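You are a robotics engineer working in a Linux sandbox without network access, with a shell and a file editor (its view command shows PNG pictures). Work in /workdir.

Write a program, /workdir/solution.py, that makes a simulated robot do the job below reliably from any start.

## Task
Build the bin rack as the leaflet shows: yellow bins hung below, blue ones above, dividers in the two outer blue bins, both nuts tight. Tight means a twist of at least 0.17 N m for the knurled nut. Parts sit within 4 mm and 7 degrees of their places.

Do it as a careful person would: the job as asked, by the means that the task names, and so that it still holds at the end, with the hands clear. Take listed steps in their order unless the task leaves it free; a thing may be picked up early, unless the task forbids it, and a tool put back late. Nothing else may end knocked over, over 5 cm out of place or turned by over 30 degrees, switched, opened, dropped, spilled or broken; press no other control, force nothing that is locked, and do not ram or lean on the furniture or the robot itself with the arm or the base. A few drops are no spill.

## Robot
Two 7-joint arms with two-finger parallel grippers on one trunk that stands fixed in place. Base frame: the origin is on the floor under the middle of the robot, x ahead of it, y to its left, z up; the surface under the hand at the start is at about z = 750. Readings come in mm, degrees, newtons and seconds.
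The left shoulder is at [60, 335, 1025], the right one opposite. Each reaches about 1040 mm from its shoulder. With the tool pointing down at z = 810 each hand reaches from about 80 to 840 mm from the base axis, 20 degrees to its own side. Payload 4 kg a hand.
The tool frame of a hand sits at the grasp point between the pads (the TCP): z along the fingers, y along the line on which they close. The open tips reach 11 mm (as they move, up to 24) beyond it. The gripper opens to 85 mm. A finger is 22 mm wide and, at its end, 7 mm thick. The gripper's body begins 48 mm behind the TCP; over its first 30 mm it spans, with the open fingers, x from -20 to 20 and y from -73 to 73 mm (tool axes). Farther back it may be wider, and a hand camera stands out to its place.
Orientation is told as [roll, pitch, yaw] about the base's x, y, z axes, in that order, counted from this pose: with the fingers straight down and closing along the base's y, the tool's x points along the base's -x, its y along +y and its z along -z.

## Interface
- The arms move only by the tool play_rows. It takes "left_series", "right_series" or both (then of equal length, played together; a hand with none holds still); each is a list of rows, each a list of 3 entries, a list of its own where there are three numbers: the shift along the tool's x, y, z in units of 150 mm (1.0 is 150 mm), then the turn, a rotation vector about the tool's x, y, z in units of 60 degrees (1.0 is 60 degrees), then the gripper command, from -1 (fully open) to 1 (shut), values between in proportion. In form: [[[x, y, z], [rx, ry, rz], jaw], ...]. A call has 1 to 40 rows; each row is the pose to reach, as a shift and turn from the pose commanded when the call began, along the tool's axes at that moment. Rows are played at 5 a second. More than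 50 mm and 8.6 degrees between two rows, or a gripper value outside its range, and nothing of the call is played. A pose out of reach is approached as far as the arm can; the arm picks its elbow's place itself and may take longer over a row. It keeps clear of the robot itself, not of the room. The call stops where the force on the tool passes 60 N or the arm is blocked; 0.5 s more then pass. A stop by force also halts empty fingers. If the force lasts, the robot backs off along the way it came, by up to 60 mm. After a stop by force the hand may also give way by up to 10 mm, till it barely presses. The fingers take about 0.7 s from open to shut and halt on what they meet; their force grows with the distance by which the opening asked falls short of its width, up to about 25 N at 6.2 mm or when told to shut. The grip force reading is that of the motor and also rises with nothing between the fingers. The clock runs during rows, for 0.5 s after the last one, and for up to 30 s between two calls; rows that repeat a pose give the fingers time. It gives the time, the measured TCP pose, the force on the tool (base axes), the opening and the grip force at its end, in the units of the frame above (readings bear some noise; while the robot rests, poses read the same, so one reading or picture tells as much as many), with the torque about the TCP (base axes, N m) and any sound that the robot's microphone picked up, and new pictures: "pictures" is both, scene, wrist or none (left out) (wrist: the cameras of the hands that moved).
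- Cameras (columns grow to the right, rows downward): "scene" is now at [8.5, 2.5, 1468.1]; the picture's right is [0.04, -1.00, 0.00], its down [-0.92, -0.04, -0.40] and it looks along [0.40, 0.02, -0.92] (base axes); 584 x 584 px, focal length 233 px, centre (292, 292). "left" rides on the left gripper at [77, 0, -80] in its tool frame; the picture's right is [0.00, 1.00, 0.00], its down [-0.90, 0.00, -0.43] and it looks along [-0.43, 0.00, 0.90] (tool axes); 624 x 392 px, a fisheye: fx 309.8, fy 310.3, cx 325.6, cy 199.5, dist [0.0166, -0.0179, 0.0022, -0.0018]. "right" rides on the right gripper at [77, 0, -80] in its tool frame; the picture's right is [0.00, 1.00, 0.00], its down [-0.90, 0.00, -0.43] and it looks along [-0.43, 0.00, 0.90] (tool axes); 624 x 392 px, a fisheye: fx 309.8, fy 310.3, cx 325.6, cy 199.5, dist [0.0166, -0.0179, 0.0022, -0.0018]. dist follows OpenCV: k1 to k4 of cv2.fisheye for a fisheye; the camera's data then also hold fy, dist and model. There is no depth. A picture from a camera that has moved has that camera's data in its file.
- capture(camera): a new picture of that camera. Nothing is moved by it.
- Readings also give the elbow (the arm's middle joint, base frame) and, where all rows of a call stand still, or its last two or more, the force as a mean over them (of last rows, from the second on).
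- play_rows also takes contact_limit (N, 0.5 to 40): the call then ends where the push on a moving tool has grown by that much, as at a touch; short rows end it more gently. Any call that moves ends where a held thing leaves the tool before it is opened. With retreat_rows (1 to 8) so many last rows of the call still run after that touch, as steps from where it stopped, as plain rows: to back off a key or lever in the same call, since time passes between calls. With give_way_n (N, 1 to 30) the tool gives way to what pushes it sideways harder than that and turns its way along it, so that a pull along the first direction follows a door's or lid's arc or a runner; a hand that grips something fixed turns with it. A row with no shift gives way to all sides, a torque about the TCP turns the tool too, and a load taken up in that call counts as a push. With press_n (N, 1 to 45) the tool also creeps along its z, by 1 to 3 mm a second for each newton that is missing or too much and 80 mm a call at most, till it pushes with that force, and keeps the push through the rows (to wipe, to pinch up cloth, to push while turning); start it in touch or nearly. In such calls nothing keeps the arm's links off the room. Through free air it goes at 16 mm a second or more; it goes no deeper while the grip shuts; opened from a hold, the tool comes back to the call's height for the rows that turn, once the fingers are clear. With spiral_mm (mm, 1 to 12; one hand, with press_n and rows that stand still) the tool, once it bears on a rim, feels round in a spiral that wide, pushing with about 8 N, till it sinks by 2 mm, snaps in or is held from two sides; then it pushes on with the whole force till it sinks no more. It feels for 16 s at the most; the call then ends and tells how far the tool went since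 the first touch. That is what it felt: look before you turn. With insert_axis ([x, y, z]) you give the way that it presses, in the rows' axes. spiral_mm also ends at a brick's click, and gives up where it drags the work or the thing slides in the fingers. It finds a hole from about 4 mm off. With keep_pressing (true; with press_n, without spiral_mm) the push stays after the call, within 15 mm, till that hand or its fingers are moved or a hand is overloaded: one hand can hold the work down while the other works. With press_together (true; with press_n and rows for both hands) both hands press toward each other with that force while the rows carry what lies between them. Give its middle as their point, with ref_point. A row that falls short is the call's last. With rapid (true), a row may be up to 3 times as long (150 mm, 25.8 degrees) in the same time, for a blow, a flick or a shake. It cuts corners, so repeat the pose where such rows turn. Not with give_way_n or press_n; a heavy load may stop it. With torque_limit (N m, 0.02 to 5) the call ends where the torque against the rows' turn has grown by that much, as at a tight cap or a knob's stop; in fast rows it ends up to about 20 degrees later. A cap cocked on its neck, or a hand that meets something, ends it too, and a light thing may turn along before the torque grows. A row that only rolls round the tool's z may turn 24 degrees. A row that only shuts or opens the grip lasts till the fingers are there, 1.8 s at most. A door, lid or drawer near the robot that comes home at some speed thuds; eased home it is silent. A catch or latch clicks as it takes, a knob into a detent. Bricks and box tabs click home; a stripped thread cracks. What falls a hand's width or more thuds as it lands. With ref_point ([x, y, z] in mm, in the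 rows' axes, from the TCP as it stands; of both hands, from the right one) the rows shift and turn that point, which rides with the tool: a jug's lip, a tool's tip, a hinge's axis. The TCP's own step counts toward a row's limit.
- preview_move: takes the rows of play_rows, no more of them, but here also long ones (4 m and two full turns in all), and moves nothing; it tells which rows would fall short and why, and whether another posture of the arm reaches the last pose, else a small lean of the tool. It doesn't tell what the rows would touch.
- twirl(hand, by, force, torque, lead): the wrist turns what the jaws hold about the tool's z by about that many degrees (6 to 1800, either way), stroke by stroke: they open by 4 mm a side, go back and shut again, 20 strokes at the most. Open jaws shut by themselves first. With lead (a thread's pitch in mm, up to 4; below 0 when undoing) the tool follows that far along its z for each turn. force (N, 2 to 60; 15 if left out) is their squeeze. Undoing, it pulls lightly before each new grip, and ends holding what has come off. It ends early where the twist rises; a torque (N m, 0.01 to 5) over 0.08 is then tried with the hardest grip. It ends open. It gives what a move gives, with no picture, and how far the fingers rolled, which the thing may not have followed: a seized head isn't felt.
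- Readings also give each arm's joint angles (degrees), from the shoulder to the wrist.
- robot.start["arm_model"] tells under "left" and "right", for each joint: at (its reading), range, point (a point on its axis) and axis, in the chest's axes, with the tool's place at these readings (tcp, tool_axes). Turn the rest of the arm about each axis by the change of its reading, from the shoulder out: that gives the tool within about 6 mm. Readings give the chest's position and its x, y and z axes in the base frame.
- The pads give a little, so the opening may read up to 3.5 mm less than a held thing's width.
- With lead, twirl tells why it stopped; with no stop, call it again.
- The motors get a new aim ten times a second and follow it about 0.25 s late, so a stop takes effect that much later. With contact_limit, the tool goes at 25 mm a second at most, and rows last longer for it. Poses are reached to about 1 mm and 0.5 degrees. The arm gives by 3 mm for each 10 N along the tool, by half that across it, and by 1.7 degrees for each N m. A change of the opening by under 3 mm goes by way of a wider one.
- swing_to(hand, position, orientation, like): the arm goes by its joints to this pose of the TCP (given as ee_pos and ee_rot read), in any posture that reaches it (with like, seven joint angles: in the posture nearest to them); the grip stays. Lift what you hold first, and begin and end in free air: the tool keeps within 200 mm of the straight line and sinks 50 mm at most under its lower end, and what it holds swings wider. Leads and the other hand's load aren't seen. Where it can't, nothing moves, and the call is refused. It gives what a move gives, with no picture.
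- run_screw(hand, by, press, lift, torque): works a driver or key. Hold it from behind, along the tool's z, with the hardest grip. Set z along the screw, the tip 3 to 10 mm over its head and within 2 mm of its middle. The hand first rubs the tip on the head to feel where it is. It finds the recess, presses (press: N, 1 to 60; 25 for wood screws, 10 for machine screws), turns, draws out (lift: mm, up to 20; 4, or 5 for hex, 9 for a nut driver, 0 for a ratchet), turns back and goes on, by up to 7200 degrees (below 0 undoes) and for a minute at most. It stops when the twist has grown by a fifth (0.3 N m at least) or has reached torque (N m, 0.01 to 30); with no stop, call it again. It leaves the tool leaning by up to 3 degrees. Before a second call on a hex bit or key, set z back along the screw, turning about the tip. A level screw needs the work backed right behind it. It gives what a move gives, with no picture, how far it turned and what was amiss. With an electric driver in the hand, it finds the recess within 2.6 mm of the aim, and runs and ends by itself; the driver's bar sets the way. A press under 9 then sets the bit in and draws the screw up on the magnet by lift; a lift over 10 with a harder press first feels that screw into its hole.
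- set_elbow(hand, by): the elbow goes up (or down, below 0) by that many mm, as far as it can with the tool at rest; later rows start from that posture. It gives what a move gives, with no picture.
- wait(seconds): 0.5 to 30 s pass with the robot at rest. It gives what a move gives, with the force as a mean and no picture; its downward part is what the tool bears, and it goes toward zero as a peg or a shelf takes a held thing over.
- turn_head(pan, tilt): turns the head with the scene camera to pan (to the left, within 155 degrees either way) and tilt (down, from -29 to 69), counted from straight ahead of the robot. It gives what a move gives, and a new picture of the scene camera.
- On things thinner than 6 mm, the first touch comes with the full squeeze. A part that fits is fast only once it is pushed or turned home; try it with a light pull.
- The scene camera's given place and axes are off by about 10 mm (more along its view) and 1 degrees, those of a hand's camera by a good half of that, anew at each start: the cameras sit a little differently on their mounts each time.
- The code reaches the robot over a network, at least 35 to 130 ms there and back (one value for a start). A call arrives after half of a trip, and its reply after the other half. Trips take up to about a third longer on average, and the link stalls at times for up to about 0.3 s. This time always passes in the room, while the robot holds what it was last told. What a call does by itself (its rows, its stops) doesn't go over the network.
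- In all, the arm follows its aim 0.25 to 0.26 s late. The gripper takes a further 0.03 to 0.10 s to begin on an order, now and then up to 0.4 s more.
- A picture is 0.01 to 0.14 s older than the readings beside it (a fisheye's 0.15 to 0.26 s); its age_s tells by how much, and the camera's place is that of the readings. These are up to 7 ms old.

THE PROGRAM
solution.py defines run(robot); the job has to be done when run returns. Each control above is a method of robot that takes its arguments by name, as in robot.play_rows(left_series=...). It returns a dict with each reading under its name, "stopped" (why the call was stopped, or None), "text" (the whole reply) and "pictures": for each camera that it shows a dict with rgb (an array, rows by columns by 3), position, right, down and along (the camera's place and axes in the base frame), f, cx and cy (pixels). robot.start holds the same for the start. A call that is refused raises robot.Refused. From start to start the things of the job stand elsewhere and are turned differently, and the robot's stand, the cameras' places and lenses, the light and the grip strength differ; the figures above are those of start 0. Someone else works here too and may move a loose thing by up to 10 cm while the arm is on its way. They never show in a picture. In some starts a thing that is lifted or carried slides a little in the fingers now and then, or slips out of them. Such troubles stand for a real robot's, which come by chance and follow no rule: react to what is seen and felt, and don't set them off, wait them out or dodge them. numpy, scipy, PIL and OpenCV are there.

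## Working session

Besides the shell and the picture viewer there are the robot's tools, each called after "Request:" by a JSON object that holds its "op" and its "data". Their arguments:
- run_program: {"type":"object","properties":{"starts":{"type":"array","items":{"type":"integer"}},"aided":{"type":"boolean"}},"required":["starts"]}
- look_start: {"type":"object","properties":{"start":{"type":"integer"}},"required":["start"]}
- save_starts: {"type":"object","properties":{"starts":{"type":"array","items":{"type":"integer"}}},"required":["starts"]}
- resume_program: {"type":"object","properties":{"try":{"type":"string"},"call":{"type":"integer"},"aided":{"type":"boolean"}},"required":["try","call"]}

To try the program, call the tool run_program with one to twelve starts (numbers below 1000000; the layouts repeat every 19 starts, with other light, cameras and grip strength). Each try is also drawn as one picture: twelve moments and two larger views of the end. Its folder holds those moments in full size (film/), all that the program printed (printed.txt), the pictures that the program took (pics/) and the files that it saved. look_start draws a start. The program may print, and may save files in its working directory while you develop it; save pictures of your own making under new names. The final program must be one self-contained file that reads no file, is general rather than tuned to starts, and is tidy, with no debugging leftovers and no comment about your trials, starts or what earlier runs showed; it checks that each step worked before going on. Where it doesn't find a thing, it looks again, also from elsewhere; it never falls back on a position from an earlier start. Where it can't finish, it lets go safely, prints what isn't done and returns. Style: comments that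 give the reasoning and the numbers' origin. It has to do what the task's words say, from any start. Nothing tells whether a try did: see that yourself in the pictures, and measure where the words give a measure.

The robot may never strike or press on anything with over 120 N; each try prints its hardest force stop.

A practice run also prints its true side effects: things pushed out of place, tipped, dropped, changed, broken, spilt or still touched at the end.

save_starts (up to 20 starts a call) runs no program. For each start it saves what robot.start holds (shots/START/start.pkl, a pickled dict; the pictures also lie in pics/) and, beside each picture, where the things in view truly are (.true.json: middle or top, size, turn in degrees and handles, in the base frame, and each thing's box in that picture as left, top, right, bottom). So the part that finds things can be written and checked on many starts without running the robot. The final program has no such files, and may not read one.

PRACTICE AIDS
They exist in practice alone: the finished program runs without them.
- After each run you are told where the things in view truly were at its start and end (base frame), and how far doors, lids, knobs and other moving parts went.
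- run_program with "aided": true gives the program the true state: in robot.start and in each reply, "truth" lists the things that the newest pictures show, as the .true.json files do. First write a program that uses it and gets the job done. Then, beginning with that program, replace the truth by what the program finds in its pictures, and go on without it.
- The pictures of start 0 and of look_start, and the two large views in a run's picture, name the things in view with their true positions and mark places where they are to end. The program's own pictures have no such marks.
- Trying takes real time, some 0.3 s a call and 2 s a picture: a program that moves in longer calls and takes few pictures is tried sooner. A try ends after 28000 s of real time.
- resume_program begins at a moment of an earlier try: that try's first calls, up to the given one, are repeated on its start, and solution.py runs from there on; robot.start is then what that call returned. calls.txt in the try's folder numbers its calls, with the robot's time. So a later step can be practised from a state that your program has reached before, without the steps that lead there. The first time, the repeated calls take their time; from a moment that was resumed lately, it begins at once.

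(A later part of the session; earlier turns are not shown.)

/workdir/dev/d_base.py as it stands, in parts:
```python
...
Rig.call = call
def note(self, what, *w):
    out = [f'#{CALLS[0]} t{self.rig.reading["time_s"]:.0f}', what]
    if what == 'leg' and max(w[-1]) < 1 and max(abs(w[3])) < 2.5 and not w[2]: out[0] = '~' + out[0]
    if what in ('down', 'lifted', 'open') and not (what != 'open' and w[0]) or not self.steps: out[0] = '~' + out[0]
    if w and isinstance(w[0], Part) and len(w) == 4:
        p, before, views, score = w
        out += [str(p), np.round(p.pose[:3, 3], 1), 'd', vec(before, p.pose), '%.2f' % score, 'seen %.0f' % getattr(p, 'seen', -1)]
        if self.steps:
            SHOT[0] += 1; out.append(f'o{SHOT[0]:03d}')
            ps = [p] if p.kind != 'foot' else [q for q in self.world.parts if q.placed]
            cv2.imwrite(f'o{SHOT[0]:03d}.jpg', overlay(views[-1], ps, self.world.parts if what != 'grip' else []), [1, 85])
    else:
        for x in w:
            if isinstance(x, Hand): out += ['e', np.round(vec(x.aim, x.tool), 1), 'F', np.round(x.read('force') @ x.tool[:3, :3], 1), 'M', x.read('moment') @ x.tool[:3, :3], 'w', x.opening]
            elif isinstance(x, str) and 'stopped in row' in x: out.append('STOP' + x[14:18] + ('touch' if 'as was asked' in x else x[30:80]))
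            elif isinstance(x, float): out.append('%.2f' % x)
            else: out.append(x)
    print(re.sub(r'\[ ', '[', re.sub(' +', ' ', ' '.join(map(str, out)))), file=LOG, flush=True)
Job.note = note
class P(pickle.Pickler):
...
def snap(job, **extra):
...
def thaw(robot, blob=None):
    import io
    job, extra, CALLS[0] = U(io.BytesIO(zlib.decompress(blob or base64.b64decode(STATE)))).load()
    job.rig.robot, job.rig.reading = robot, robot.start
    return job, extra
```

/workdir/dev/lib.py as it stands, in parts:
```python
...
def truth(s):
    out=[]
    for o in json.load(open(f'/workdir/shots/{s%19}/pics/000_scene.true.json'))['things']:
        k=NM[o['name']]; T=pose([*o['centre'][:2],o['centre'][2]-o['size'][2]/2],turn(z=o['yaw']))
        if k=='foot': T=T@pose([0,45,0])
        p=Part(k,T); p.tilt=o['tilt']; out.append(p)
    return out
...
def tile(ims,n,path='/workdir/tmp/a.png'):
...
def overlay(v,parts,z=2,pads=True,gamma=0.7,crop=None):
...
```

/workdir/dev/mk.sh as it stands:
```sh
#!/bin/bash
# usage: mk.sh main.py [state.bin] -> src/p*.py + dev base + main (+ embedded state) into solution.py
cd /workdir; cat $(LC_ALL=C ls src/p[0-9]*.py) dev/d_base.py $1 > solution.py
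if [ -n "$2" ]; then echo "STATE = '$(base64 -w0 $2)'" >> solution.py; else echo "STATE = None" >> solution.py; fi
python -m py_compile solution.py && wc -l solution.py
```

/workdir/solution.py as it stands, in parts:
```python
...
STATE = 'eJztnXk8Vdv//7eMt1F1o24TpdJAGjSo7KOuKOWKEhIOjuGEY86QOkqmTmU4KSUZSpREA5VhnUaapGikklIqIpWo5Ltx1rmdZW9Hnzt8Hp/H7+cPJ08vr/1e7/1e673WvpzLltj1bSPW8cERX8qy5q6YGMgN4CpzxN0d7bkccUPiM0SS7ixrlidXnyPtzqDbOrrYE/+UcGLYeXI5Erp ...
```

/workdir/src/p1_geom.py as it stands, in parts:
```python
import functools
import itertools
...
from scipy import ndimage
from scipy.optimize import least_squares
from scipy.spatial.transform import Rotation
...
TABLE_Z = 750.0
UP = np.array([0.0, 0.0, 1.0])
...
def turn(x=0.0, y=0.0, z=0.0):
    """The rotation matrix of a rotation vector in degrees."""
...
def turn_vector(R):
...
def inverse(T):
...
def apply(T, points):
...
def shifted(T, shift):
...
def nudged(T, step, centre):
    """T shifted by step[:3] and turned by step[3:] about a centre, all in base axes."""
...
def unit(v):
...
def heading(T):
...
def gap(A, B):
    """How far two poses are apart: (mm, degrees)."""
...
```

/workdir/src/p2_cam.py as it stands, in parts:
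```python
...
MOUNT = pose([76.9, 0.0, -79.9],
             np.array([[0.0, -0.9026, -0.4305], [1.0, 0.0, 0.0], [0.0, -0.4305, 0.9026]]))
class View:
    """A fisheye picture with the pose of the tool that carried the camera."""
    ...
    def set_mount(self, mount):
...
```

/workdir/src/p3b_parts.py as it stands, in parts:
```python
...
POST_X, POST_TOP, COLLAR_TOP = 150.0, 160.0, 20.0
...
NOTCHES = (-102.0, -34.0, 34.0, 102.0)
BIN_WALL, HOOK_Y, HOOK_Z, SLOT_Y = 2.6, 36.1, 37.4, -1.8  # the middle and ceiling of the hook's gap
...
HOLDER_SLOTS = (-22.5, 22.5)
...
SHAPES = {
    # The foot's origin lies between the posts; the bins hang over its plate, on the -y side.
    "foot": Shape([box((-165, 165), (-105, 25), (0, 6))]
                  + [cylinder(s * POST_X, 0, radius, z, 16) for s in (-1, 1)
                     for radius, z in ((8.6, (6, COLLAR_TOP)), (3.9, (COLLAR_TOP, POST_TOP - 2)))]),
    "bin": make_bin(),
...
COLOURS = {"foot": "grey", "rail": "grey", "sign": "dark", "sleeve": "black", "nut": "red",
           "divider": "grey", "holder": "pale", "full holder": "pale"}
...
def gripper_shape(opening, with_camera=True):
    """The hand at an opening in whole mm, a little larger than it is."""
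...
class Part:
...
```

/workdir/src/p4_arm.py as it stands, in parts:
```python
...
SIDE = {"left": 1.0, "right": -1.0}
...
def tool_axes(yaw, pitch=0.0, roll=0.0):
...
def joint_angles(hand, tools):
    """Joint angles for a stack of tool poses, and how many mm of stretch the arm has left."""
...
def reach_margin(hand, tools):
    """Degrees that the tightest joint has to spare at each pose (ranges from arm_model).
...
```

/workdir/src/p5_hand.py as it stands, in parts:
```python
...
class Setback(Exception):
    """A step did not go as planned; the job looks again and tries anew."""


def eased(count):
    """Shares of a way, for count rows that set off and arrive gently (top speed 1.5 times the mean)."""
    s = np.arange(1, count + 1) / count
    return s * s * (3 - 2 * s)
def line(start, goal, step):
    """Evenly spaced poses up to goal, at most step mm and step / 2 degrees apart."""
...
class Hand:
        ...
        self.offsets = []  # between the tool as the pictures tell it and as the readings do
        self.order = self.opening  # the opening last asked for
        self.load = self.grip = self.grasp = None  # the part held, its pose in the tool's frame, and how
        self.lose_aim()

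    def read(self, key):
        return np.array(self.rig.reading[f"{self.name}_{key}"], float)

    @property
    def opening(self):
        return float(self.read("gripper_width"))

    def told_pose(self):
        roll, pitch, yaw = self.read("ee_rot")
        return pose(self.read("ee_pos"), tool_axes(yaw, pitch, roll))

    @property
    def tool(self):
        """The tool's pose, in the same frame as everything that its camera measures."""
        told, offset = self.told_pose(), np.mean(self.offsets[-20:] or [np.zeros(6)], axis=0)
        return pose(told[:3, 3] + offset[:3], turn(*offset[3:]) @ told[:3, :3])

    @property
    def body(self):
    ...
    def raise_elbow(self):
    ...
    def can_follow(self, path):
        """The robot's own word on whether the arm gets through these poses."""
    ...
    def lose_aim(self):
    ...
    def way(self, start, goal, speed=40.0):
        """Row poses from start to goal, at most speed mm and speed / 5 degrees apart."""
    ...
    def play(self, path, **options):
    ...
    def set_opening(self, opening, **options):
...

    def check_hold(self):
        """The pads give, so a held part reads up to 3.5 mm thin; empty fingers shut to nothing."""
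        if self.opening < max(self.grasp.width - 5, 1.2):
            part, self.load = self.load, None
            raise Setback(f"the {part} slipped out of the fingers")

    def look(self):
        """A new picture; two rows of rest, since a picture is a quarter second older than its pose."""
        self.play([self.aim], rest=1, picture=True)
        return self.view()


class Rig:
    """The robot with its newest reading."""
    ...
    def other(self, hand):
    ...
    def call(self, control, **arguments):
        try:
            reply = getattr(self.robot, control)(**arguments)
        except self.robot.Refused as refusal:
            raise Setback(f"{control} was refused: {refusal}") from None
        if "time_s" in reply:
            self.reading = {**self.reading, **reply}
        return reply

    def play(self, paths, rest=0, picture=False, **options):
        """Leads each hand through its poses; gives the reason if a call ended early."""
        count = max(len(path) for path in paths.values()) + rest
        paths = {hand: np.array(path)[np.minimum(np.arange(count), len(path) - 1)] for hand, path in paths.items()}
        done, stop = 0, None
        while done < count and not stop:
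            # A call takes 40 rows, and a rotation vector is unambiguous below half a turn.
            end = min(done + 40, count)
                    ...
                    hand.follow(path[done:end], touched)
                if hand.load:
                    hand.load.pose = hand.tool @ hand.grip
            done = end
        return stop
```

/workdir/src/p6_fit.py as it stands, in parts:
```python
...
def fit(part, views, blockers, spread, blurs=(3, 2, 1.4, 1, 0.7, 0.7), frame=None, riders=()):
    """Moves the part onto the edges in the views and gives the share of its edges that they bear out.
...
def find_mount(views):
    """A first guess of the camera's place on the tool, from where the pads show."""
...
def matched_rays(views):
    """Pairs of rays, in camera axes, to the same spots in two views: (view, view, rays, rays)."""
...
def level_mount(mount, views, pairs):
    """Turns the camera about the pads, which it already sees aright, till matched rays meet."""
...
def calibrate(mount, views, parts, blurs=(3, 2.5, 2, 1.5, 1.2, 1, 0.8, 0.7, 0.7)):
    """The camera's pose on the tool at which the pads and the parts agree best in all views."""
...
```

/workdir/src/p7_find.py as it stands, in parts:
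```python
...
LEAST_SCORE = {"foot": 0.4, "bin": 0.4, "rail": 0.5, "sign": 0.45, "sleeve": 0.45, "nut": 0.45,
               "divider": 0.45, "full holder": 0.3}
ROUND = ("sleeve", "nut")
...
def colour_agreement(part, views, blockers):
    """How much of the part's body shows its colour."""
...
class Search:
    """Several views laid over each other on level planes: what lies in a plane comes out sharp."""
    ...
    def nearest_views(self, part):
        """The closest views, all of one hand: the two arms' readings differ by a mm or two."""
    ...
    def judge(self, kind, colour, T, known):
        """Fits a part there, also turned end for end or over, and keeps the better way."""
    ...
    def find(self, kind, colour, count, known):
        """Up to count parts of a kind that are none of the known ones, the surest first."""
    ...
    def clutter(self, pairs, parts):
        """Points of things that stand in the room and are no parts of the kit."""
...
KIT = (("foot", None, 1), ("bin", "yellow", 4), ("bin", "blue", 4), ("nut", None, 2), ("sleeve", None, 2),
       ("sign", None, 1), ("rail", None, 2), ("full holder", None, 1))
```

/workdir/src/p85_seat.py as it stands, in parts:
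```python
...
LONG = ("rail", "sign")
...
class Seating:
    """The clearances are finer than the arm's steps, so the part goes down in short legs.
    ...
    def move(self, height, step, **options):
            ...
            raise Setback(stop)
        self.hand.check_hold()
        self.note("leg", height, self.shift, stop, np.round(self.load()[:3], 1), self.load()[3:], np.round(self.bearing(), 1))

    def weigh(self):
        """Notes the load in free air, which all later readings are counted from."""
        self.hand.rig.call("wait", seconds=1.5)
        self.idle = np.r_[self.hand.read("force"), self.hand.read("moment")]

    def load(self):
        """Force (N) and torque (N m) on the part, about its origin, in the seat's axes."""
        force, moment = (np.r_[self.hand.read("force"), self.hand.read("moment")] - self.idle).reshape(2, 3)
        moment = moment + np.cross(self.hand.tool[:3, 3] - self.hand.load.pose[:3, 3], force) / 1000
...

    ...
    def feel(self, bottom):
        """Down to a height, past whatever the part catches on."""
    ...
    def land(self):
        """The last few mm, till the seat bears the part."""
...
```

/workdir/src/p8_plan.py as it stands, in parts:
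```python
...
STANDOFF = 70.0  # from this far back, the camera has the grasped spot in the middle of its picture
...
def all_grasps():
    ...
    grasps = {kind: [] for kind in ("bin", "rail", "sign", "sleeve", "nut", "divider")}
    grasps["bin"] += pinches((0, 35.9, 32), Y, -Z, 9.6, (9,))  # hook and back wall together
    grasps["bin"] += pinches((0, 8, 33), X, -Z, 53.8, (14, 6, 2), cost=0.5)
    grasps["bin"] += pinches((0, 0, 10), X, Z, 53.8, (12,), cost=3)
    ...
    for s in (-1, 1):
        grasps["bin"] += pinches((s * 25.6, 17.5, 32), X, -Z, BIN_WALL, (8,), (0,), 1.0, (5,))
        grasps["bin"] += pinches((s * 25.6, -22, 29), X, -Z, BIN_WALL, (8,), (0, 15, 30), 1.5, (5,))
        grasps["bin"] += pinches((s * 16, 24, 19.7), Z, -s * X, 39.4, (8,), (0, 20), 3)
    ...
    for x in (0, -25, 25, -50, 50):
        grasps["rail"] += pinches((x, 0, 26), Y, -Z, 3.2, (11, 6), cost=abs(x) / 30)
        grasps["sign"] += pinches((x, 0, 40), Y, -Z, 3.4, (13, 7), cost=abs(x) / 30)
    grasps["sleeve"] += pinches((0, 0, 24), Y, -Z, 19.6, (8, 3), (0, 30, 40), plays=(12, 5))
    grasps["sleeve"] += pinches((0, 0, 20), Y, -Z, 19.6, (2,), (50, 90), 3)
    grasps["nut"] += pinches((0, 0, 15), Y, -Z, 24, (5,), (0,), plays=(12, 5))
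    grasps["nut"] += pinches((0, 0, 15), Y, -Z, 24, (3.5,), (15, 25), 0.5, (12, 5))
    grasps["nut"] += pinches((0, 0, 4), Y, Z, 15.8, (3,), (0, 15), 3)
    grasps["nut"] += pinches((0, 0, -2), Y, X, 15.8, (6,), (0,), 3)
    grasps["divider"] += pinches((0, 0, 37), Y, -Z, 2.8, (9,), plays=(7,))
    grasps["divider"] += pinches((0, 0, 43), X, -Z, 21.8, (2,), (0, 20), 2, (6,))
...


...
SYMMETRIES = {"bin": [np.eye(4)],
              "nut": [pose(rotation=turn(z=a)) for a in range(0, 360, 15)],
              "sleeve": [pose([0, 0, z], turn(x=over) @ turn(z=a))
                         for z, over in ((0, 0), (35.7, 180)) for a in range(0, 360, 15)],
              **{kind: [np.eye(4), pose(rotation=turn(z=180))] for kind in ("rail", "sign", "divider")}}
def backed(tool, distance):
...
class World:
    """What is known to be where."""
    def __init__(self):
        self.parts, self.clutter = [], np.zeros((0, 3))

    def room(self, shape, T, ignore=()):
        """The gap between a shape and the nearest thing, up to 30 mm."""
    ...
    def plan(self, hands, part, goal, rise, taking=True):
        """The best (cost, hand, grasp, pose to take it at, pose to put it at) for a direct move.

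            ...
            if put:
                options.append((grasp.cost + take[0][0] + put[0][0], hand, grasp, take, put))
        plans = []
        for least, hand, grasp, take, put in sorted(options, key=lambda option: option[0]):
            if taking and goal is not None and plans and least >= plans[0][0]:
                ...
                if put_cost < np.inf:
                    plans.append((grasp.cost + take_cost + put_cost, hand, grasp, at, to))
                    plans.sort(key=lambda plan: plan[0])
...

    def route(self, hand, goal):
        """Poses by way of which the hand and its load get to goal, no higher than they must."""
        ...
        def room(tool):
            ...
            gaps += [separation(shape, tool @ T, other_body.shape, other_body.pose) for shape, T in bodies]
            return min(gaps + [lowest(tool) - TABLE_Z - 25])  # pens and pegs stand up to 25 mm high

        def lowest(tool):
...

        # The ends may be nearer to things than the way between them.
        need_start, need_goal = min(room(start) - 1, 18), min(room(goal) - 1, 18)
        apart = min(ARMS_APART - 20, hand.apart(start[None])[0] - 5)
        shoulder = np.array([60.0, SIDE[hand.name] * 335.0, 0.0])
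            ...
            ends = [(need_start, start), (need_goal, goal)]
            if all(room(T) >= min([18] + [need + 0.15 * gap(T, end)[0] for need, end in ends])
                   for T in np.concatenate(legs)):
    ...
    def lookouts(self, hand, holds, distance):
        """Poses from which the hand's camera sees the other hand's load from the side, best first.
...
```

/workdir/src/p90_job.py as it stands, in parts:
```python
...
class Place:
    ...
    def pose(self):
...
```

```bash
cd /workdir; cat >> dev/lib.py <<'EOF'
import io,zlib,os
def _shape(k): return SHAPES[k]
class _U(pickle.Unpickler):
    def persistent_load(self, n): return globals()[n]
def state(run, call):
    d=sorted(glob.glob(f'/workdir/runs/{run}*'))[-1] if '/' not in run else run
    return _U(io.BytesIO(zlib.decompress(open(f'{d}/state{call:04d}.bin','rb').read()))).load()[:2]
def pic(path, opening, mount):
    j=json.load(open(path+'.json')); j['rgb']=cv2.imread(path+'.png')[...,::-1]
    return View(j,opening,mount)
EOF
sed -i 's/pose(\[0,45,0\])/pose([0,40,0])/' dev/lib.py
cat > tmp/t1.py <<'EOF'
import sys; sys.path.insert(0,'dev')
from lib import *
job,x=state('019',148); h=x['hand']
for n in ('171_left','172_left','176_left','178_left'):
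    v=pic('runs/019_start0/pics/'+n,3.2,h.mount); print(n,v.tool[:3,3])
ims=[]
for n in ('176_left','178_left'):
    v=pic('runs/019_start0/pics/'+n,3.2,h.mount)
    res=[]; t=time.time()
    for a in range(-32,33,8):
      for dz in (0,6):
        p=Part('bin',v.tool@nudged(inverse(h.grasp.pose),np.array([0,0,dz,0,a,0.]),np.array([0,0,15.])),'yellow')
        s=fit(p,[v],[],(4,0.6,4,2,6,2),(5,3.5,2.5,2,1.4,1,0.7,0.7),frame=v.tool)
        D=inverse(v.tool)@p.pose@h.grasp.pose
        res.append((s,a,dz,np.r_[D[:3,3],turn_vector(D)],p,p.seen,colour_agreement(p,[v],[])))
    res.sort(key=lambda r:-r[0]); print(time.time()-t)
    for r in res[:6]: print(r[:4],r[5:])
    ims.append(overlay(v,[res[0][4]],z=1.2))
tile(ims,2)
EOF
OMP_NUM_THREADS=1 python tmp/t1.py
```

```text
171_left [385.7  512.74 859.49]
172_left [377.16 501.86 818.39]
176_left [373.43 496.07 838.21]
178_left [ 466.89 -144.58  833.79]
0.29152345657348633
(np.float64(0.5553154080626604), 16, 6, array([-8.02, -0.04, 13.11, -0.98, 12.71, -0.47])) (np.float64(127.03463653021208), np.float64(0.8962013080716134))
(np.float64(0.5528539342417573), 24, 0, array([-2.72,  0.01,  0.2 , -0.13, 12.91,  0.3 ])) (np.float64(132.39644770620976), np.float64(0.839272794691292))
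(np.float64(0.5492255260910242), 8, 6, array([-5.45, -0.07, 13.22, -1.23,  7.57, -0.5 ])) (np.float64(129.00918899057805), np.float64(0.921249867003897))
(np.float64(0.5405619429268473), 16, 0, array([-3.23, -0.04,  2.19, -0.4 , 12.32,  0.22])) (np.float64(128.38991426164233), np.float64(0.8538076861826867))
(np.float64(0.5296286910973373), -16, 0, array([ 1.94,  0.06,  4.38,  0.02, -7.  ,  0.42])) (np.float64(106.79027489551143), np.float64(0.8465854338149434))
(np.float64(0.5208286037017903), 8, 0, array([-3.46, -0.05,  3.12, -0.35, 11.98,  0.27])) (np.float64(126.8117344451235), np.float64(0.8688587454699837))
0.27110767364501953
(np.float64(0.5596120913355042), -16, 6, array([  1.33,  -0.29,  11.31,  -0.56, -12.42,  -1.33])) (np.float64(101.77355963276217), np.float64(0.9773660567727419))
(np.float64(0.5592505614293709), -24, 6, array([  2.89,  -0.1 ,  10.08,   0.48, -14.46,  -0.85])) (np.float64(107.19536580460235), np.float64(0.9880019821618733))
(np.float64(0.5528642523343414), -8, 6, array([-1.02,  0.18, 11.95,  1.22, -2.75, -1.  ])) (np.float64(105.76992527078883), np.float64(0.976521796179474))
(np.float64(0.5196492680265594), -8, 0, array([ 4.18,  0.13, -1.17,  1.04, -6.56, -0.39])) (np.float64(105.81100617156471), np.float64(0.9750476289581467))
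(np.float64(0.5138238871894965), 8, 6, array([-5.26,  0.44, 14.9 , -0.33,  3.76, -2.84])) (np.float64(150.1444617178508), np.float64(0.9745211585291794))
(np.float64(0.5028203595307171), -16, 0, array([ 3.82,  0.23,  1.9 ,  2.49, -9.18, -0.3 ])) (np.float64(108.57536980792835), np.float64(0.9647456827916597))
```

View /workdir/tmp/a.png

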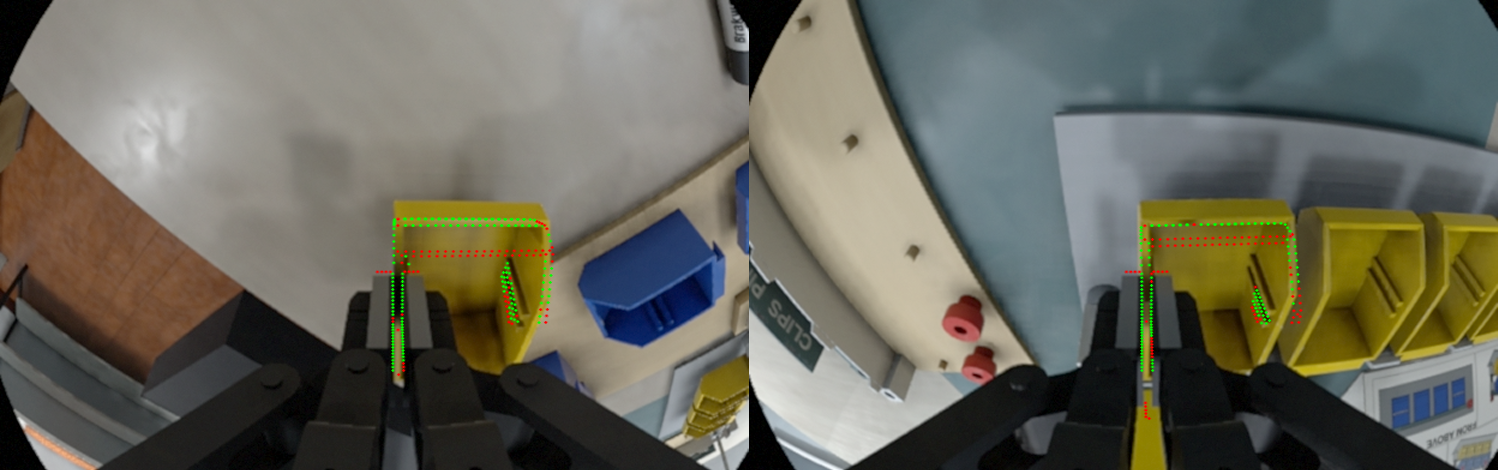

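```bash
cd /workdir; cat > tmp/t1.py <<'EOF'
import sys; sys.path.insert(0,'dev')
from lib import *
job,x=state('019',148); h=x['hand']
ims=[]
for n in ('176_left','178_left'):
    v=pic('runs/019_start0/pics/'+n,3.2,h.mount)
    res=[]; t=time.time()
    for a in range(-48,49,8):
      for dz in (-6,0,6,12):
       for dx in (-12,-6,0,6,12):
        p=Part('bin',v.tool@nudged(inverse(h.grasp.pose),np.array([dx,0,dz,0,a,0.]),np.array([0,0,15.])),'yellow')
        s=fit(p,[v],[],(4,0.6,4,2,6,2),(5,3.5,2.5,2,1.4,1,0.7,0.7),frame=v.tool)
        D=inverse(v.tool)@p.pose@h.grasp.pose
        res.append((s,a,dx,dz,np.r_[apply(D,[0,0,15.])-[0,0,15],turn_vector(D)],p,p.seen,colour_agreement(p,[v],[])))
    res.sort(key=lambda r:-r[0]); print(time.time()-t)
    for r in res[:8]: print('%.2f'%r[0],*r[1:5],np.array(r[6:]))
    ims.append(overlay(v,[res[0][5]],z=1.2))
tile(ims,2)
EOF
OMP_NUM_THREADS=1 python tmp/t1.py
```

```text
3.4135053157806396
0.83 8 6 12 [ 4.14  0.19 15.15 -0.36 -0.03  0.37] [120.87   0.92]
0.83 0 6 12 [ 4.13  0.22 15.2  -0.38 -0.28  0.35] [121.65   0.92]
0.83 8 6 6 [ 4.16  0.18 15.07 -0.31 -0.05  0.35] [121.26   0.92]
0.82 -8 6 12 [ 4.15  0.22 15.2  -0.4  -0.51  0.35] [121.65   0.92]
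0.82 0 6 6 [ 4.17  0.2  15.07 -0.32 -0.32  0.35] [121.25   0.92]
0.81 -8 6 6 [ 4.33  0.19 14.75 -0.07 -1.09  0.38] [134.07   0.92]
0.81 -16 6 12 [ 4.3   0.19 15.01 -0.36 -1.49  0.34] [122.04   0.91]
0.78 16 6 12 [ 4.07  0.2  15.08 -0.27  0.38  0.33] [122.06   0.92]
3.577951669692993
0.75 -16 6 12 [ 4.17 -0.32 15.82  1.15 -0.32 -0.25] [137.45   0.98]
0.75 -8 6 12 [ 4.13 -0.34 15.82  1.12 -0.03 -0.29] [136.27   0.98]
0.75 0 6 12 [ 4.04 -0.35 15.89  0.98  0.34 -0.41] [136.48   0.98]
0.73 8 6 12 [ 3.73 -0.32 16.07  0.72  1.81 -0.79] [123.06   0.97]
0.71 16 6 12 [ 3.45 -0.24 16.51  0.33  2.75 -1.1 ] [123.86   0.97]
0.64 -8 -6 12 [-4.39 -0.1  12.34  0.3   1.72 -1.15] [139.2    0.98]
0.64 0 6 6 [ 6.6  -0.31  9.25  0.85 -1.55 -0.51] [131.69   0.98]
0.61 8 12 -6 [10.42 -0.23 -3.79  0.67  4.43 -0.6 ] [129.7    0.95]
```

View /workdir/tmp/a.png

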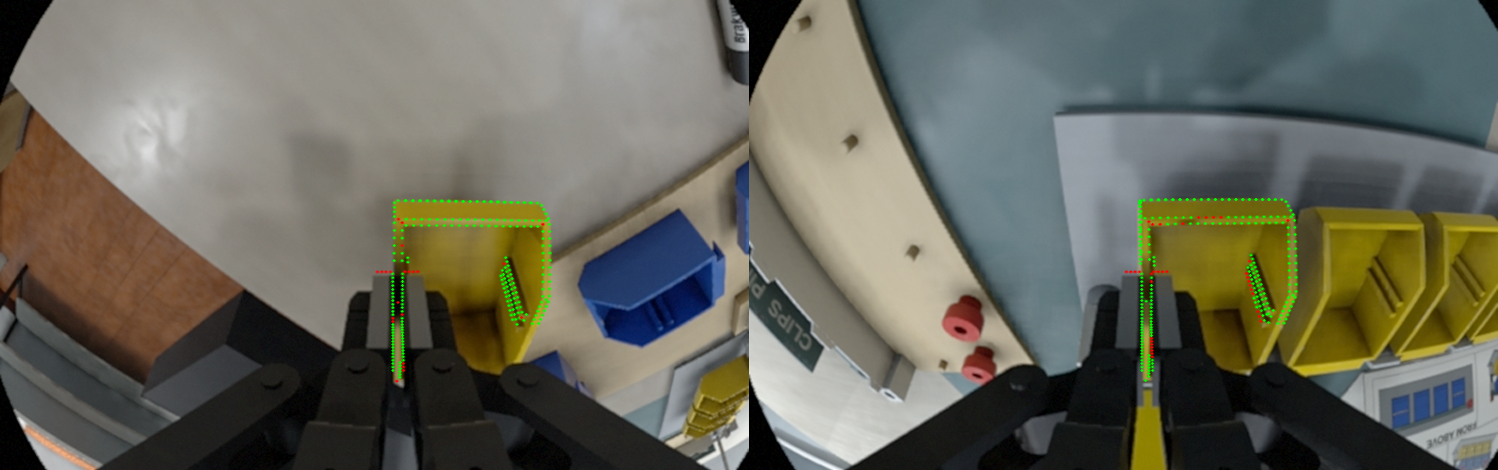

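```bash
cd /workdir; python - <<'EOF'
p='src/p5_hand.py'; s=open(p).read()
s=s.replace('''        if "time_s" in reply:
            self.reading = {**self.reading, **reply}
''','''        if "time_s" in reply:
            self.reading = {key: value for key, value in self.reading.items() if "mean" not in key} | dict(reply)
''')
s=s.replace('''    def told_pose(self):''','''    @property
    def wrench(self):
        """Force and torque on the tool; the force as a mean, where the last call ended at rest."""
        mean = f"{self.name}_mean force" in self.rig.reading
        return np.r_[self.read("mean force" if mean else "force"), self.read("moment")]

    def told_pose(self):''')
old=s[s.index('    def check_hold(self):'):s.index('    def look(self):')]
new='''    @property
    def holds(self):
        """The pads give, so a held part reads up to 3.5 mm thin; empty fingers shut to nothing."""
        return self.opening > max(self.grasp.width - 5, 1.2)

'''
s=s.replace(old,new)
s=s.replace('''                if hand.load:
                    hand.load.pose = hand.tool @ hand.grip
            done = end
''','''                if hand.load:
                    hand.load.pose = hand.tool @ hand.grip
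                    if "left the tool" in (stop or "") or not hand.holds:
                        part, hand.load = hand.load, None
                        raise Setback(f"the {part} slipped out of the fingers", part)
            done = end
''')
s=s.replace('''    """A step did not go as planned; the job looks again and tries anew."""
''','''    """A step did not go as planned; the job looks again and tries anew."""

    def __init__(self, reason, part=None):
        super().__init__(reason)
        self.part = part  # the part whose place is no longer known
''')
open(p,'w').write(s)

p='src/p85_seat.py'; s=open(p).read()
s=s.replace("        self.hand.check_hold()\n","")
s=s.replace('''        self.hand.rig.call("wait", seconds=1.5)
        self.idle = np.r_[self.hand.read("force"), self.hand.read("moment")]
''','''        readings = []
        for _ in range(4):  # one reading of the torque scatters by 0.025 N m
            self.hand.rig.call("wait", seconds=0.5)
            readings.append(self.hand.wrench)
        self.note("weigh", np.array(readings).std(0), f"{self.hand.name}_mean force" in self.hand.rig.reading)
        self.idle = np.mean(readings, axis=0)
''')
s=s.replace('''(np.r_[self.hand.read("force"), self.hand.read("moment")] - self.idle)''','(self.hand.wrench - self.idle)')
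open(p,'w').write(s)

p='src/p8_plan.py'; s=open(p).read()
s=s.replace("Y, -Z, 9.6, (9,))","Y, -Z, 9.6, (18, 9))")
s=s.replace("53.8, (14, 6, 2), cost=0.5)","53.8, (22, 14, 6, 2), cost=0.3)")
s=s.replace("X, -Z, BIN_WALL, (8,), (0,), 1.0, (5,))","X, -Z, BIN_WALL, (20, 8), (0,), 1.0, (5,))")
s=s.replace("X, -Z, BIN_WALL, (8,), (0, 15, 30), 1.5, (5,))","X, -Z, BIN_WALL, (16, 8), (0, 15, 30), 1.5, (5,))")
s=s.replace("Y, -Z, 3.2, (11, 6), cost","Y, -Z, 3.2, (19, 11, 6), cost")
s=s.replace("Y, -Z, 3.4, (13, 7), cost","Y, -Z, 3.4, (19, 13, 7), cost")
s=s.replace("19.6, (8, 3), (0, 30, 40), plays","19.6, (15, 8, 3), (0, 30, 40, 50), plays")
s=s.replace("Y, -Z, 24, (5,), (0,), plays","Y, -Z, 24, (11, 5), (0,), plays")
s=s.replace("Y, -Z, 24, (3.5,), (15, 25), 0.5","Y, -Z, 24, (7, 3.5), (15, 25), 0.5")
s=s.replace("Y, -Z, 2.8, (9,), plays","Y, -Z, 2.8, (18, 9), plays")
s=s.replace("return min(gaps + [lowest(tool) - TABLE_Z - 25])  # pens and pegs stand up to 25 mm high",
 "return min(gaps + [lowest(tool) - TABLE_Z - 45])  # over pens, pegs and parts that someone has moved")
s=s.replace('''        need_start, need_goal = min(room(start) - 1, 18), min(room(goal) - 1, 18)
''','''        wanted = 26 if load else 18  # a load may slide down in the fingers
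        need_start, need_goal = min(room(start) - 1, wanted), min(room(goal) - 1, wanted)
''')
s=s.replace("if all(room(T) >= min([18] + [need","if all(room(T) >= min([wanted] + [need")
s=s.replace('''        self.parts, self.clutter = [], np.zeros((0, 3))
''','''        self.parts, self.clutter = [], np.zeros((0, 3))
        self.failed = []  # grasps that went wrong lately; others are tried first
''')
s=s.replace('''                options.append((grasp.cost + take[0][0] + put[0][0], hand, grasp, take, put))
''','''                cost = grasp.cost + self.failed.count((hand, grasp))
                options.append((cost + take[0][0] + put[0][0], cost, hand, grasp, take, put))
''')
s=s.replace("for least, hand, grasp, take, put in sorted","for least, cost, hand, grasp, take, put in sorted")
s=s.replace("plans.append((grasp.cost + take_cost","plans.append((cost + take_cost")
open(p,'w').write(s)
EOF
cat > src/p90_job.py <<'EOF'


# ----------------------------------------------------------------------------
# The leaflet
# ----------------------------------------------------------------------------
RAIL_TOP = 35.8
FLAT = ("rail", "sign", "divider")
HOVER = 26.0  # a part waits this far over its entry, in case it has slid down in the fingers


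class Place:
    """Where a part belongs: its pose on the thing that carries it.

    entry: how far above its seat the part first meets that thing.
    """

    def __init__(self, kind, colour, carrier, offset, entry):
        self.kind, self.colour, self.carrier, self.entry = kind, colour or COLOURS[kind], carrier, entry
        self.offset, self.part = pose(offset), None
        self.rise = entry + HOVER

    @property
    def pose(self):
        return self.carrier.part.pose @ self.offset

    def suits(self, part):
        return (part.kind, part.colour) == (self.kind, self.colour) and not part.placed

    def miss(self, part):
        """How far a part is off this place: (mm at its middle, degrees)."""
        middle = pose(part.shape.middle)
        return min((gap(self.pose @ middle, part.pose @ S @ middle) for S in SYMMETRIES[self.kind]),
                   key=lambda miss: miss[1])


def leaflet(foot):
    """The leaflet's steps in their order, each a list of places."""
    base = Place("foot", None, None, (0, 0, 0), 0)
    base.part = foot

    def on_posts(kind, xs, z):
        return [Place(kind, None, base, (x, 0, z), POST_TOP - z) for x in xs]

    def on_rail(colour, rail):
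        return [Place("bin", colour, rail, (x, -HOOK_Y, RAIL_TOP - HOOK_Z), 11) for x in NOTCHES]

    lower, upper = on_posts("rail", [0], 20), on_posts("rail", [0], 92)
    blue = on_rail("blue", upper[0])
    return [lower, on_rail("yellow", lower[0]), on_posts("sleeve", (-POST_X, POST_X), 56), upper, blue,
            [Place("divider", None, outer, (0, SLOT_Y, BIN_WALL), 37) for outer in (blue[0], blue[-1])],
            on_posts("sign", [0], 128), on_posts("nut", (-POST_X, POST_X), 145.5)]


# ----------------------------------------------------------------------------
# Moving about
# ----------------------------------------------------------------------------
def parking(hand):
    return pose([400, SIDE[hand.name] * 520, 1080], tool_axes(SIDE[hand.name] * 40))


class Mover:
    """Leads the hands through free air."""

    def __init__(self, robot):
        self.rig, self.world = Rig(robot), World()
        self.steps = []

    def note(self, *words):
        pass

    def path_to(self, hand, goal):
        """Rows to goal that are clear of the room and that the arm can follow, or None."""
        vias = self.world.route(hand, goal)
        if vias:
            speed = 30 if hand.load else 42
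            legs = [(a, b) for a, b in zip([hand.aim] + vias, vias) if max(gap(a, b)) > 0.01]
            path = [T for a, b in legs for T in hand.way(a, b, speed)] or [goal]
            if hand.can_follow(path):
                return path
        return None

    def follow(self, hand, path, picture=False):
        stop = hand.play(path, rest=2, picture=picture) if path else "no free way"
        if stop:
            raise Setback(stop)

    def travel(self, hand, goal, picture=False):
        path = self.path_to(hand, goal)
        if not path:
            self.note("DETOUR", hand.name)
            self.park(self.rig.other(hand))
            self.park(hand)
            path = self.path_to(hand, goal)
        self.follow(hand, path, picture)

    def park(self, hand):
        """To the hand's own side, high over the table, where the arm can also be set straight."""
        goal = parking(hand)
        if gap(hand.aim, goal)[0] > 30:
            self.follow(hand, self.path_to(hand, goal))
        if hand.astray:
            self.rig.call("swing_to", hand=hand.name, position=goal[:3, 3].tolist(),
                          orientation=[0, 0, SIDE[hand.name] * 40],
                          like=joint_angles(hand.name, goal[None])[0][0].tolist())
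            hand.lose_aim()
EOF
cat > src/p92_look.py <<'EOF'


# ----------------------------------------------------------------------------
# Looking: the survey of the table and closer looks
# ----------------------------------------------------------------------------
# Where the left camera looks on the table (x, y), from which height, with which yaw, pitch and
# opening; the right one mirrors it.  Many yaws and openings, as these views also calibrate it.
SURVEY = [(480, 250, 1110, 15, 5, 85), (640, 300, 1090, 25, -10, 60), (560, 60, 1100, 90, 22, 85),
          (560, 280, 1110, 90, 10, 35), (560, 480, 1110, 90, 5, 10), (720, 420, 1100, 180, 22, 85),
          (460, 380, 1100, 180, 5, 60), (660, 150, 1090, 180, 18, 35), (560, 540, 1110, 265, 15, 10),
          (560, 200, 1100, 265, 5, 85)]
TABLE = ((590, -70), (340, 690))  # middle and half size of the part of the table that the arms reach


def viewpoint(spot, height, R):
    """The tool's pose at which the camera sees a spot from that height, above the fingers in its picture."""
    ray = R @ turn(y=-11) @ UP
    eye = spot + ray * (height - spot[2]) / ray[2]
    return pose(eye - R @ MOUNT[:3, 3], R)


class Looker(Mover):
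    """Keeps the world's model true to what the cameras show."""

    def tour(self):
        views = []
        for x, y, height, yaw, pitch, opening in SURVEY:
            paths = {}
            for hand in self.rig.hands:
                side = SIDE[hand.name]
                hand.order = opening
                paths[hand] = hand.way(hand.aim, viewpoint(np.array([x, side * y, 770]), height,
                                                           tool_axes(side * yaw, pitch)), 42)
            if self.rig.play(paths, rest=3, picture=True):
                views += [hand.look() for hand in self.rig.hands]
            else:
                views += [hand.view() for hand in self.rig.hands]
        return views

    def circle(self, spot):
        """Near views of a spot from up to six sides, by the hand on its side of the table."""
        hand, views = self.rig.left if spot[1] > 0 else self.rig.right, []
        self.park(self.rig.other(hand))
        hand.order = 85
        for yaw in SIDE[hand.name] * np.arange(-20, 300, 55):
            tools = np.array([viewpoint(np.r_[spot[:2], 770], height, tool_axes(yaw, pitch, roll))
                              for height in (1000, 1050, 1100) for pitch, roll in
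                              ((0, 0), (15, 0), (-15, 0), (10, 20), (10, -20), (30, 0), (-30, 0))])
            tools = [T for T in tools[reach_margin(hand.name, tools) > 12]
                     if self.world.room(gripper_shape(85), T) > 25]
            path = next(filter(None, (self.path_to(hand, T) for T in tools[:3])), None)
            if path:
                self.follow(hand, path, picture=True)
                views.append(hand.view())
        return views

    def survey(self):
        views, pairs = self.tour(), []
        own = {hand: [view for view in views if view.hand is hand] for hand in self.rig.hands}
        for hand in self.rig.hands:
            hand.mount = find_mount(own[hand])
            for view in own[hand]:
                view.set_mount(hand.mount)
            matches = matched_rays(own[hand])
            hand.mount = level_mount(hand.mount, own[hand], matches)
            pairs += matches
        search, parts = Search(views, *TABLE), []
        for kind, colour, count in KIT:
            parts += search.find(kind, colour, count, parts)
        for hand in self.rig.hands:
            hand.mount = calibrate(hand.mount, own[hand], [Part(p.kind, p.pose, p.colour) for p in parts])
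        for part in parts:
            self.refit(part, search.nearest_views(part), parts)
        self.world.clutter = search.clutter(pairs, parts)
        for pair in [p for p in parts if p.kind == "full holder"]:
            parts.remove(pair)
            parts += [Part("holder", pair.pose)] + [Part("divider", pair.pose @ pose([0, y, 0])) for y in HOLDER_SLOTS]
        self.world.parts = parts
        foot = parts[0]
        foot.placed = True
        self.steps = leaflet(foot)

    def missing(self):
        """How many parts of each (kind, colour) the leaflet needs beyond the known ones."""
        wanted = collections.Counter((place.kind, place.colour) for step in self.steps for place in step)
        return wanted - collections.Counter((part.kind, part.colour) for part in self.world.parts)

    def update(self, search, near, radius):
        """Checks the loose parts around a spot, and looks there for all that are missing."""
        parts = self.world.parts
        for part in [p for p in parts if not p.placed and p.kind not in ("holder", "divider")]:
            if np.linalg.norm((part.middle - near)[:2]) < radius:
                seen = search.judge(part.kind, part.colour, part.pose, [p for p in parts if p is not part])
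                self.note("check", str(part), part.pose[:3, 3], seen.score)
                if seen.score > LEAST_SCORE[part.kind]:
                    part.pose = seen.pose
                else:
                    parts.remove(part)
        for (kind, colour), count in self.missing().items():
            for part in search.find(kind, colour, count, parts):
                self.note("found", part, part.pose, search.nearest_views(part)[::-1], part.score)
                parts.append(part)

    def look_again(self, near):
        """First closely around a spot, then, while parts are missing, over the whole table."""
        views = self.circle(near)
        if views:
            self.update(Search(views, near[:2], (230, 230)), near, 170)
        if self.missing():
            for hand in self.rig.hands:
                self.park(hand)
            self.update(Search(views + self.tour(), *TABLE), near, np.inf)

    def refit(self, part, views, blockers=None, spread=(3, 3, 1.0, 0.5, 0.5, 2), riders=()):
        before = part.pose
        spread = np.array(spread, float)
        if part.kind in ROUND and abs(part.pose[2, 2]) > 0.9:
            spread[5] = 0
        if part.kind == "foot":
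            spread[3:5] = 0
            part.pose = pose(part.pose[:3, 3], turn(z=heading(part.pose)))
        blockers = self.world.parts if blockers is None else blockers
        score = fit(part, views, blockers, spread, riders=riders)
        self.note("refit", part, before, views, score)
        return score

    def check_rack(self, view, blockers, spread):
        foot, *riders = [p for p in self.world.parts if p.placed]
        return self.refit(foot, [view], blockers, spread, riders)

    def measure_grip(self, hand, views, blockers):
        """Finds how the part sits in the fingers: as it did, or slid down between them."""
        part, tool = hand.load, hand.tool
        before, tries = tool @ hand.grip, []
        down = unit((-UP @ tool[:3, :3] + [0, 0, 1e-3]) * [1, 0, 1]) @ tool[:3, :3].T
        for slide in (0, -4, 4, 8, 12, 16, 20, 24):
            part.pose = shifted(before, slide * down)
            score = fit(part, views, blockers, (3, 0, 3, 0, 4, 0), (5, 3.5, 2.5, 2, 1.4, 1, 0.7, 0.7, 0.7), frame=tool)
            tries.append((score - 0.04 * (gap(part.pose, before)[0] > 3), part.seen, part.pose))
        score, seen, part.pose = max(tries, key=lambda entry: entry[0])
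        part.seen = seen
        self.note("grip", part, before, views, score)
        if score < 0.4 or seen < 15:
            part.pose = before
        hand.grip = inverse(tool) @ part.pose
        return score

    def post_watcher(self, hand, holds):
        """Puts the free hand where its camera sees the held part from the side, if there is such a place."""
        watcher = self.rig.other(hand)
        ranges = ((270, 0), (330, 0.5)) if hand.load.kind in LONG else ((195, 0), (250, 0.7))
        options = [(cost + extra, T) for distance, extra in ranges
                   for cost, T in self.world.lookouts(watcher, holds, distance)]
        watcher.order = 10
        for cost, T in sorted(options, key=lambda pair: pair[0])[:8]:
            path = self.path_to(watcher, T)
            if path:
                self.follow(watcher, path)
                self.note("lookout", cost, T[:3, 3], T[:3, 2])
                if hand.can_follow(holds):
                    return watcher
        self.note("NO LOOKOUT")
        self.park(watcher)
        return None

    def side_view(self, watcher):
        """A picture by the watching hand, moved to where it shows the rack as the working hand found it."""
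        view, hand = watcher.look(), self.rig.other(watcher)
        rack = {p: p.pose for p in self.world.parts if p.placed}
        foot = next(iter(rack))
        self.check_rack(view, self.world.parts + [hand.body], (3, 3, 3, 0, 0, 0.4))
        view.set_mount(inverse(view.tool) @ rack[foot] @ inverse(foot.pose) @ view.camera)
        for part, T in rack.items():
            part.pose = T
        return view

    def observe(self, hand, watcher):
        if watcher:
            self.measure_grip(hand, [self.side_view(watcher)], self.world.parts + [hand.body])
        elif hand.load.kind not in FLAT:
            self.measure_grip(hand, [hand.look()], [])
EOF
cat > src/p94_work.py <<'EOF'


# ----------------------------------------------------------------------------
# Handling the parts
# ----------------------------------------------------------------------------
class Worker(Looker):
    """Takes parts, brings them to the rack and seats them."""

    def grip(self, hand, part, grasp, at):
        """Closes in on a part with two looks and shuts the fingers on it."""
        symmetry = inverse(part.pose) @ at
        hand.order, hand.grasp = grasp.wide, grasp
        self.travel(hand, backed(at @ grasp.pose, STANDOFF), picture=True)
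        views = [hand.view()]
        if self.refit(part, views) < LEAST_SCORE[part.kind]:
            raise Setback(f"the {part} is not where it was", part)
        stop = hand.play(line(hand.aim, backed(part.pose @ symmetry @ grasp.pose, 32), 8), rest=2, picture=True,
                         contact_limit=6)
        if stop or self.refit(part, views + [hand.view()], spread=(2, 2, 1, 0.5, 0.5, 1.5)) < LEAST_SCORE[part.kind]:
            raise Setback(f"the {part} is not where it was", part)
        part.pose = part.pose @ symmetry
        goal = part.pose @ grasp.pose
        stop = hand.play([backed(goal, 32), *line(backed(goal, 32), goal, 3)], rest=1, contact_limit=5)
        self.note("down", stop, hand)
        if stop:
            raise Setback(f"the fingers met something at the {part}", part)
        hand.set_opening(0, rest=1)
        self.note("shut", hand.opening, grasp.width, hand)
        if not hand.holds or hand.opening > grasp.width + 2:
            raise Setback(f"the grip on the {part} reads {hand.opening} mm", part)
        # The pads have centred the part and turned it flat to them.
        slip = inverse(hand.tool) @ part.pose @ grasp.pose
        hand.grip = pose(slip[:3, 3] * [1, 0, 1], turn(y=turn_vector(slip)[1])) @ inverse(grasp.pose)
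        hand.load = part

    def take(self, hand, part, grasp, at):
        self.park(self.rig.other(hand))
        if hand.astray:
            self.park(hand)
        self.grip(hand, part, grasp, at)
        self.follow(hand, hand.way(hand.aim, shifted(hand.aim, 55 * UP), 10), picture=True)
        if part.kind not in FLAT:
            self.measure_grip(hand, [hand.view()], [])

    def release(self, hand):
        """Opens a little and draws back along the fingers; gives the view from there."""
        hand.load = None
        hand.set_opening(hand.grasp.loose, rest=1)
        self.follow(hand, hand.way(hand.aim, backed(hand.aim, STANDOFF), 15), picture=True)
        return hand.view()

    def bring(self, hand, place, to):
        """Carries the part to just over its place; gives the hand that then watches it, if any."""
        hand.grip = hand.grip @ inverse(inverse(place.pose) @ to)
        hand.load.pose = hand.tool @ hand.grip

        def tool_at(height):
            return place.pose @ pose(height * UP) @ inverse(hand.grip)

        self.travel(hand, tool_at(place.rise), picture=True)
        view = hand.view()
        if place.kind not in FLAT:
            self.measure_grip(hand, [view], [])
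        self.check_rack(view, self.world.parts, (2, 2, 0.7, 0, 0, 0.4))
        if place.kind == "divider":
            self.refit(place.carrier.part, [view], spread=(1, 1, 0.7, 1, 1, 0.5))
        hand.raise_elbow()
        return self.post_watcher(hand, [hand.aim, tool_at(place.rise / 2), tool_at(0), backed(tool_at(0), STANDOFF)])

    def seat(self, hand, place, watcher):
        part = hand.load
        seating = Seating(hand, place.pose, lambda: self.observe(hand, watcher), self.note)
        seating.observe()
        seating.move(place.entry + 8, 4)
        seating.observe()
        seating.weigh()
        seating.move(place.entry + 2, 2)
        seating.feel(max(place.entry - (21 if place.kind != "divider" else 10), 3.5))
        seating.slide(3.5)
        seating.land()
        views = [self.release(hand)] + ([self.side_view(watcher)] if watcher else [])
        score = self.refit(part, views, self.world.parts + [hand.body], spread=(2, 2, 1.5, 2, 2, 1))
        distance, angle = place.miss(part)
        self.note("OFF", score, np.r_[(inverse(place.pose) @ part.pose)[:3, 3], turn_vector(inverse(place.pose) @ part.pose)])
        if score < LEAST_SCORE[part.kind] or distance > 3 or angle > 5:
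            raise Setback(f"the {part} does not sit in its place", part)
        part.placed, place.part = True, part
        if part.kind != "bin":
            part.pose = place.pose


class Job(Worker):
    def choose(self, step):
        """The next move: the cheapest one of the cheapest way to share the parts among the places."""
        places = [place for place in step if not place.part]
        parts = [part for part in self.world.parts if places[0].suits(part)]
        if not parts:
            raise Setback(f"no {places[0].kind} is in sight")
        plans = [[self.world.plan(self.rig.hands, part, place.pose, place.rise) for part in parts] for place in places]
        costs = np.array([[plan[0][0] if plan else 30.0 for plan in row] for row in plans])
        i, j = min(zip(*linear_sum_assignment(costs)), key=lambda pair: costs[pair])
        return places[i], parts[j], plans[i][j]

    def fill(self, step):
        place, part, plans = self.choose(step)
        if not plans:
            raise Setback(f"no hand can bring the {part} to its place")
        cost, hand, grasp, at, to = plans[0]
        self.note("PLAN", str(part), hand.name, cost, grasp.pose[:3, 3], grasp.pose[:3, 2], grasp.width)
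        self.world.failed.append((hand, grasp))
        self.take(hand, part, grasp, at)
        watcher = self.bring(hand, place, to)
        self.note("BROUGHT", hand, place, watcher)
        self.seat(hand, place, watcher)
        self.world.failed.clear()

    def recover(self, setback):
        for hand in self.rig.hands:
            if hand.load:
                raise setback
            if hand.grasp and self.world.room(hand.body.shape, hand.tool) < 15:
                hand.set_opening(max(hand.order, hand.grasp.loose))
                hand.play(hand.way(hand.aim, backed(hand.aim, STANDOFF), 15))
        if setback.part:
            self.world.parts.remove(setback.part)
            self.look_again(setback.part.middle)

    def build(self):
        setbacks = 0
        for step in self.steps:
            while not all(place.part for place in step):
                self.note("STEP")
                try:
                    self.fill(step)
                except Setback as setback:
                    print(f"Setback: {setback}.")
                    self.note("SETBACK", setback)
                    setbacks += 1
                    if setbacks > 3:
                        raise
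                    self.recover(setback)
EOF
sed -i 's/^import functools/import collections\nimport functools/; s/from scipy.optimize import least_squares/from scipy.optimize import least_squares, linear_sum_assignment/' src/p1_geom.py
python - <<'EOF'
p='/workdir/dev/d_base.py'; s=open(p).read()
s=s.replace('''def note(self, what, *w):
''','''def note(self, what, *w):
    if what == 'STEP': return snap(self)
    if what == 'BROUGHT': return snap(self, hand=w[0], place=w[1], watcher=w[2])
    if what == 'SETBACK': snap(self, setback=(str(w[0]), w[0].part))
''')
s=s.replace('''            cv2.imwrite(f'o{SHOT[0]:03d}.jpg',''','''            pickle.dump(dict(views=[(v.hand.name, v.tool, v.camera, v.opening) for v in views], part=(p.kind, p.pose, p.colour), before=before,
                             parts=[(q.kind, q.pose, q.colour, q.placed) for q in self.world.parts if q is not p]), open(f'o{SHOT[0]:03d}.pkl', 'wb'))
            cv2.imwrite(f'o{SHOT[0]:03d}.jpg',''')
s=s.replace("self.world.parts if what != 'grip' else [])","self.world.parts)")
s=s.replace("Job.note = note","Mover.note = note")
s=s.replace("    job.rig.robot, job.rig.reading = robot, robot.start\n","    job.rig.robot, job.rig.reading = robot, robot.start\n    job.world.failed = []\n    for st in job.steps:\n        for pl in st: pl.rise = pl.entry + HOVER\n")
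open(p,'w').write(s)
EOF
cat > dev/m2.py <<'EOF'
def run(robot):
    if STATE: job, x = thaw(robot)
    else: job, x = Job(robot), {}; job.survey()
    if 'hand' in x: job.seat(x['hand'], x['place'], x['watcher'])
    if 'setback' in x: job.recover(Setback(*x['setback']))
    job.build()
EOF
dev/mk.sh dev/m2.py runs/024_start0/state0386.bin
```

```text
2014 solution.py
```

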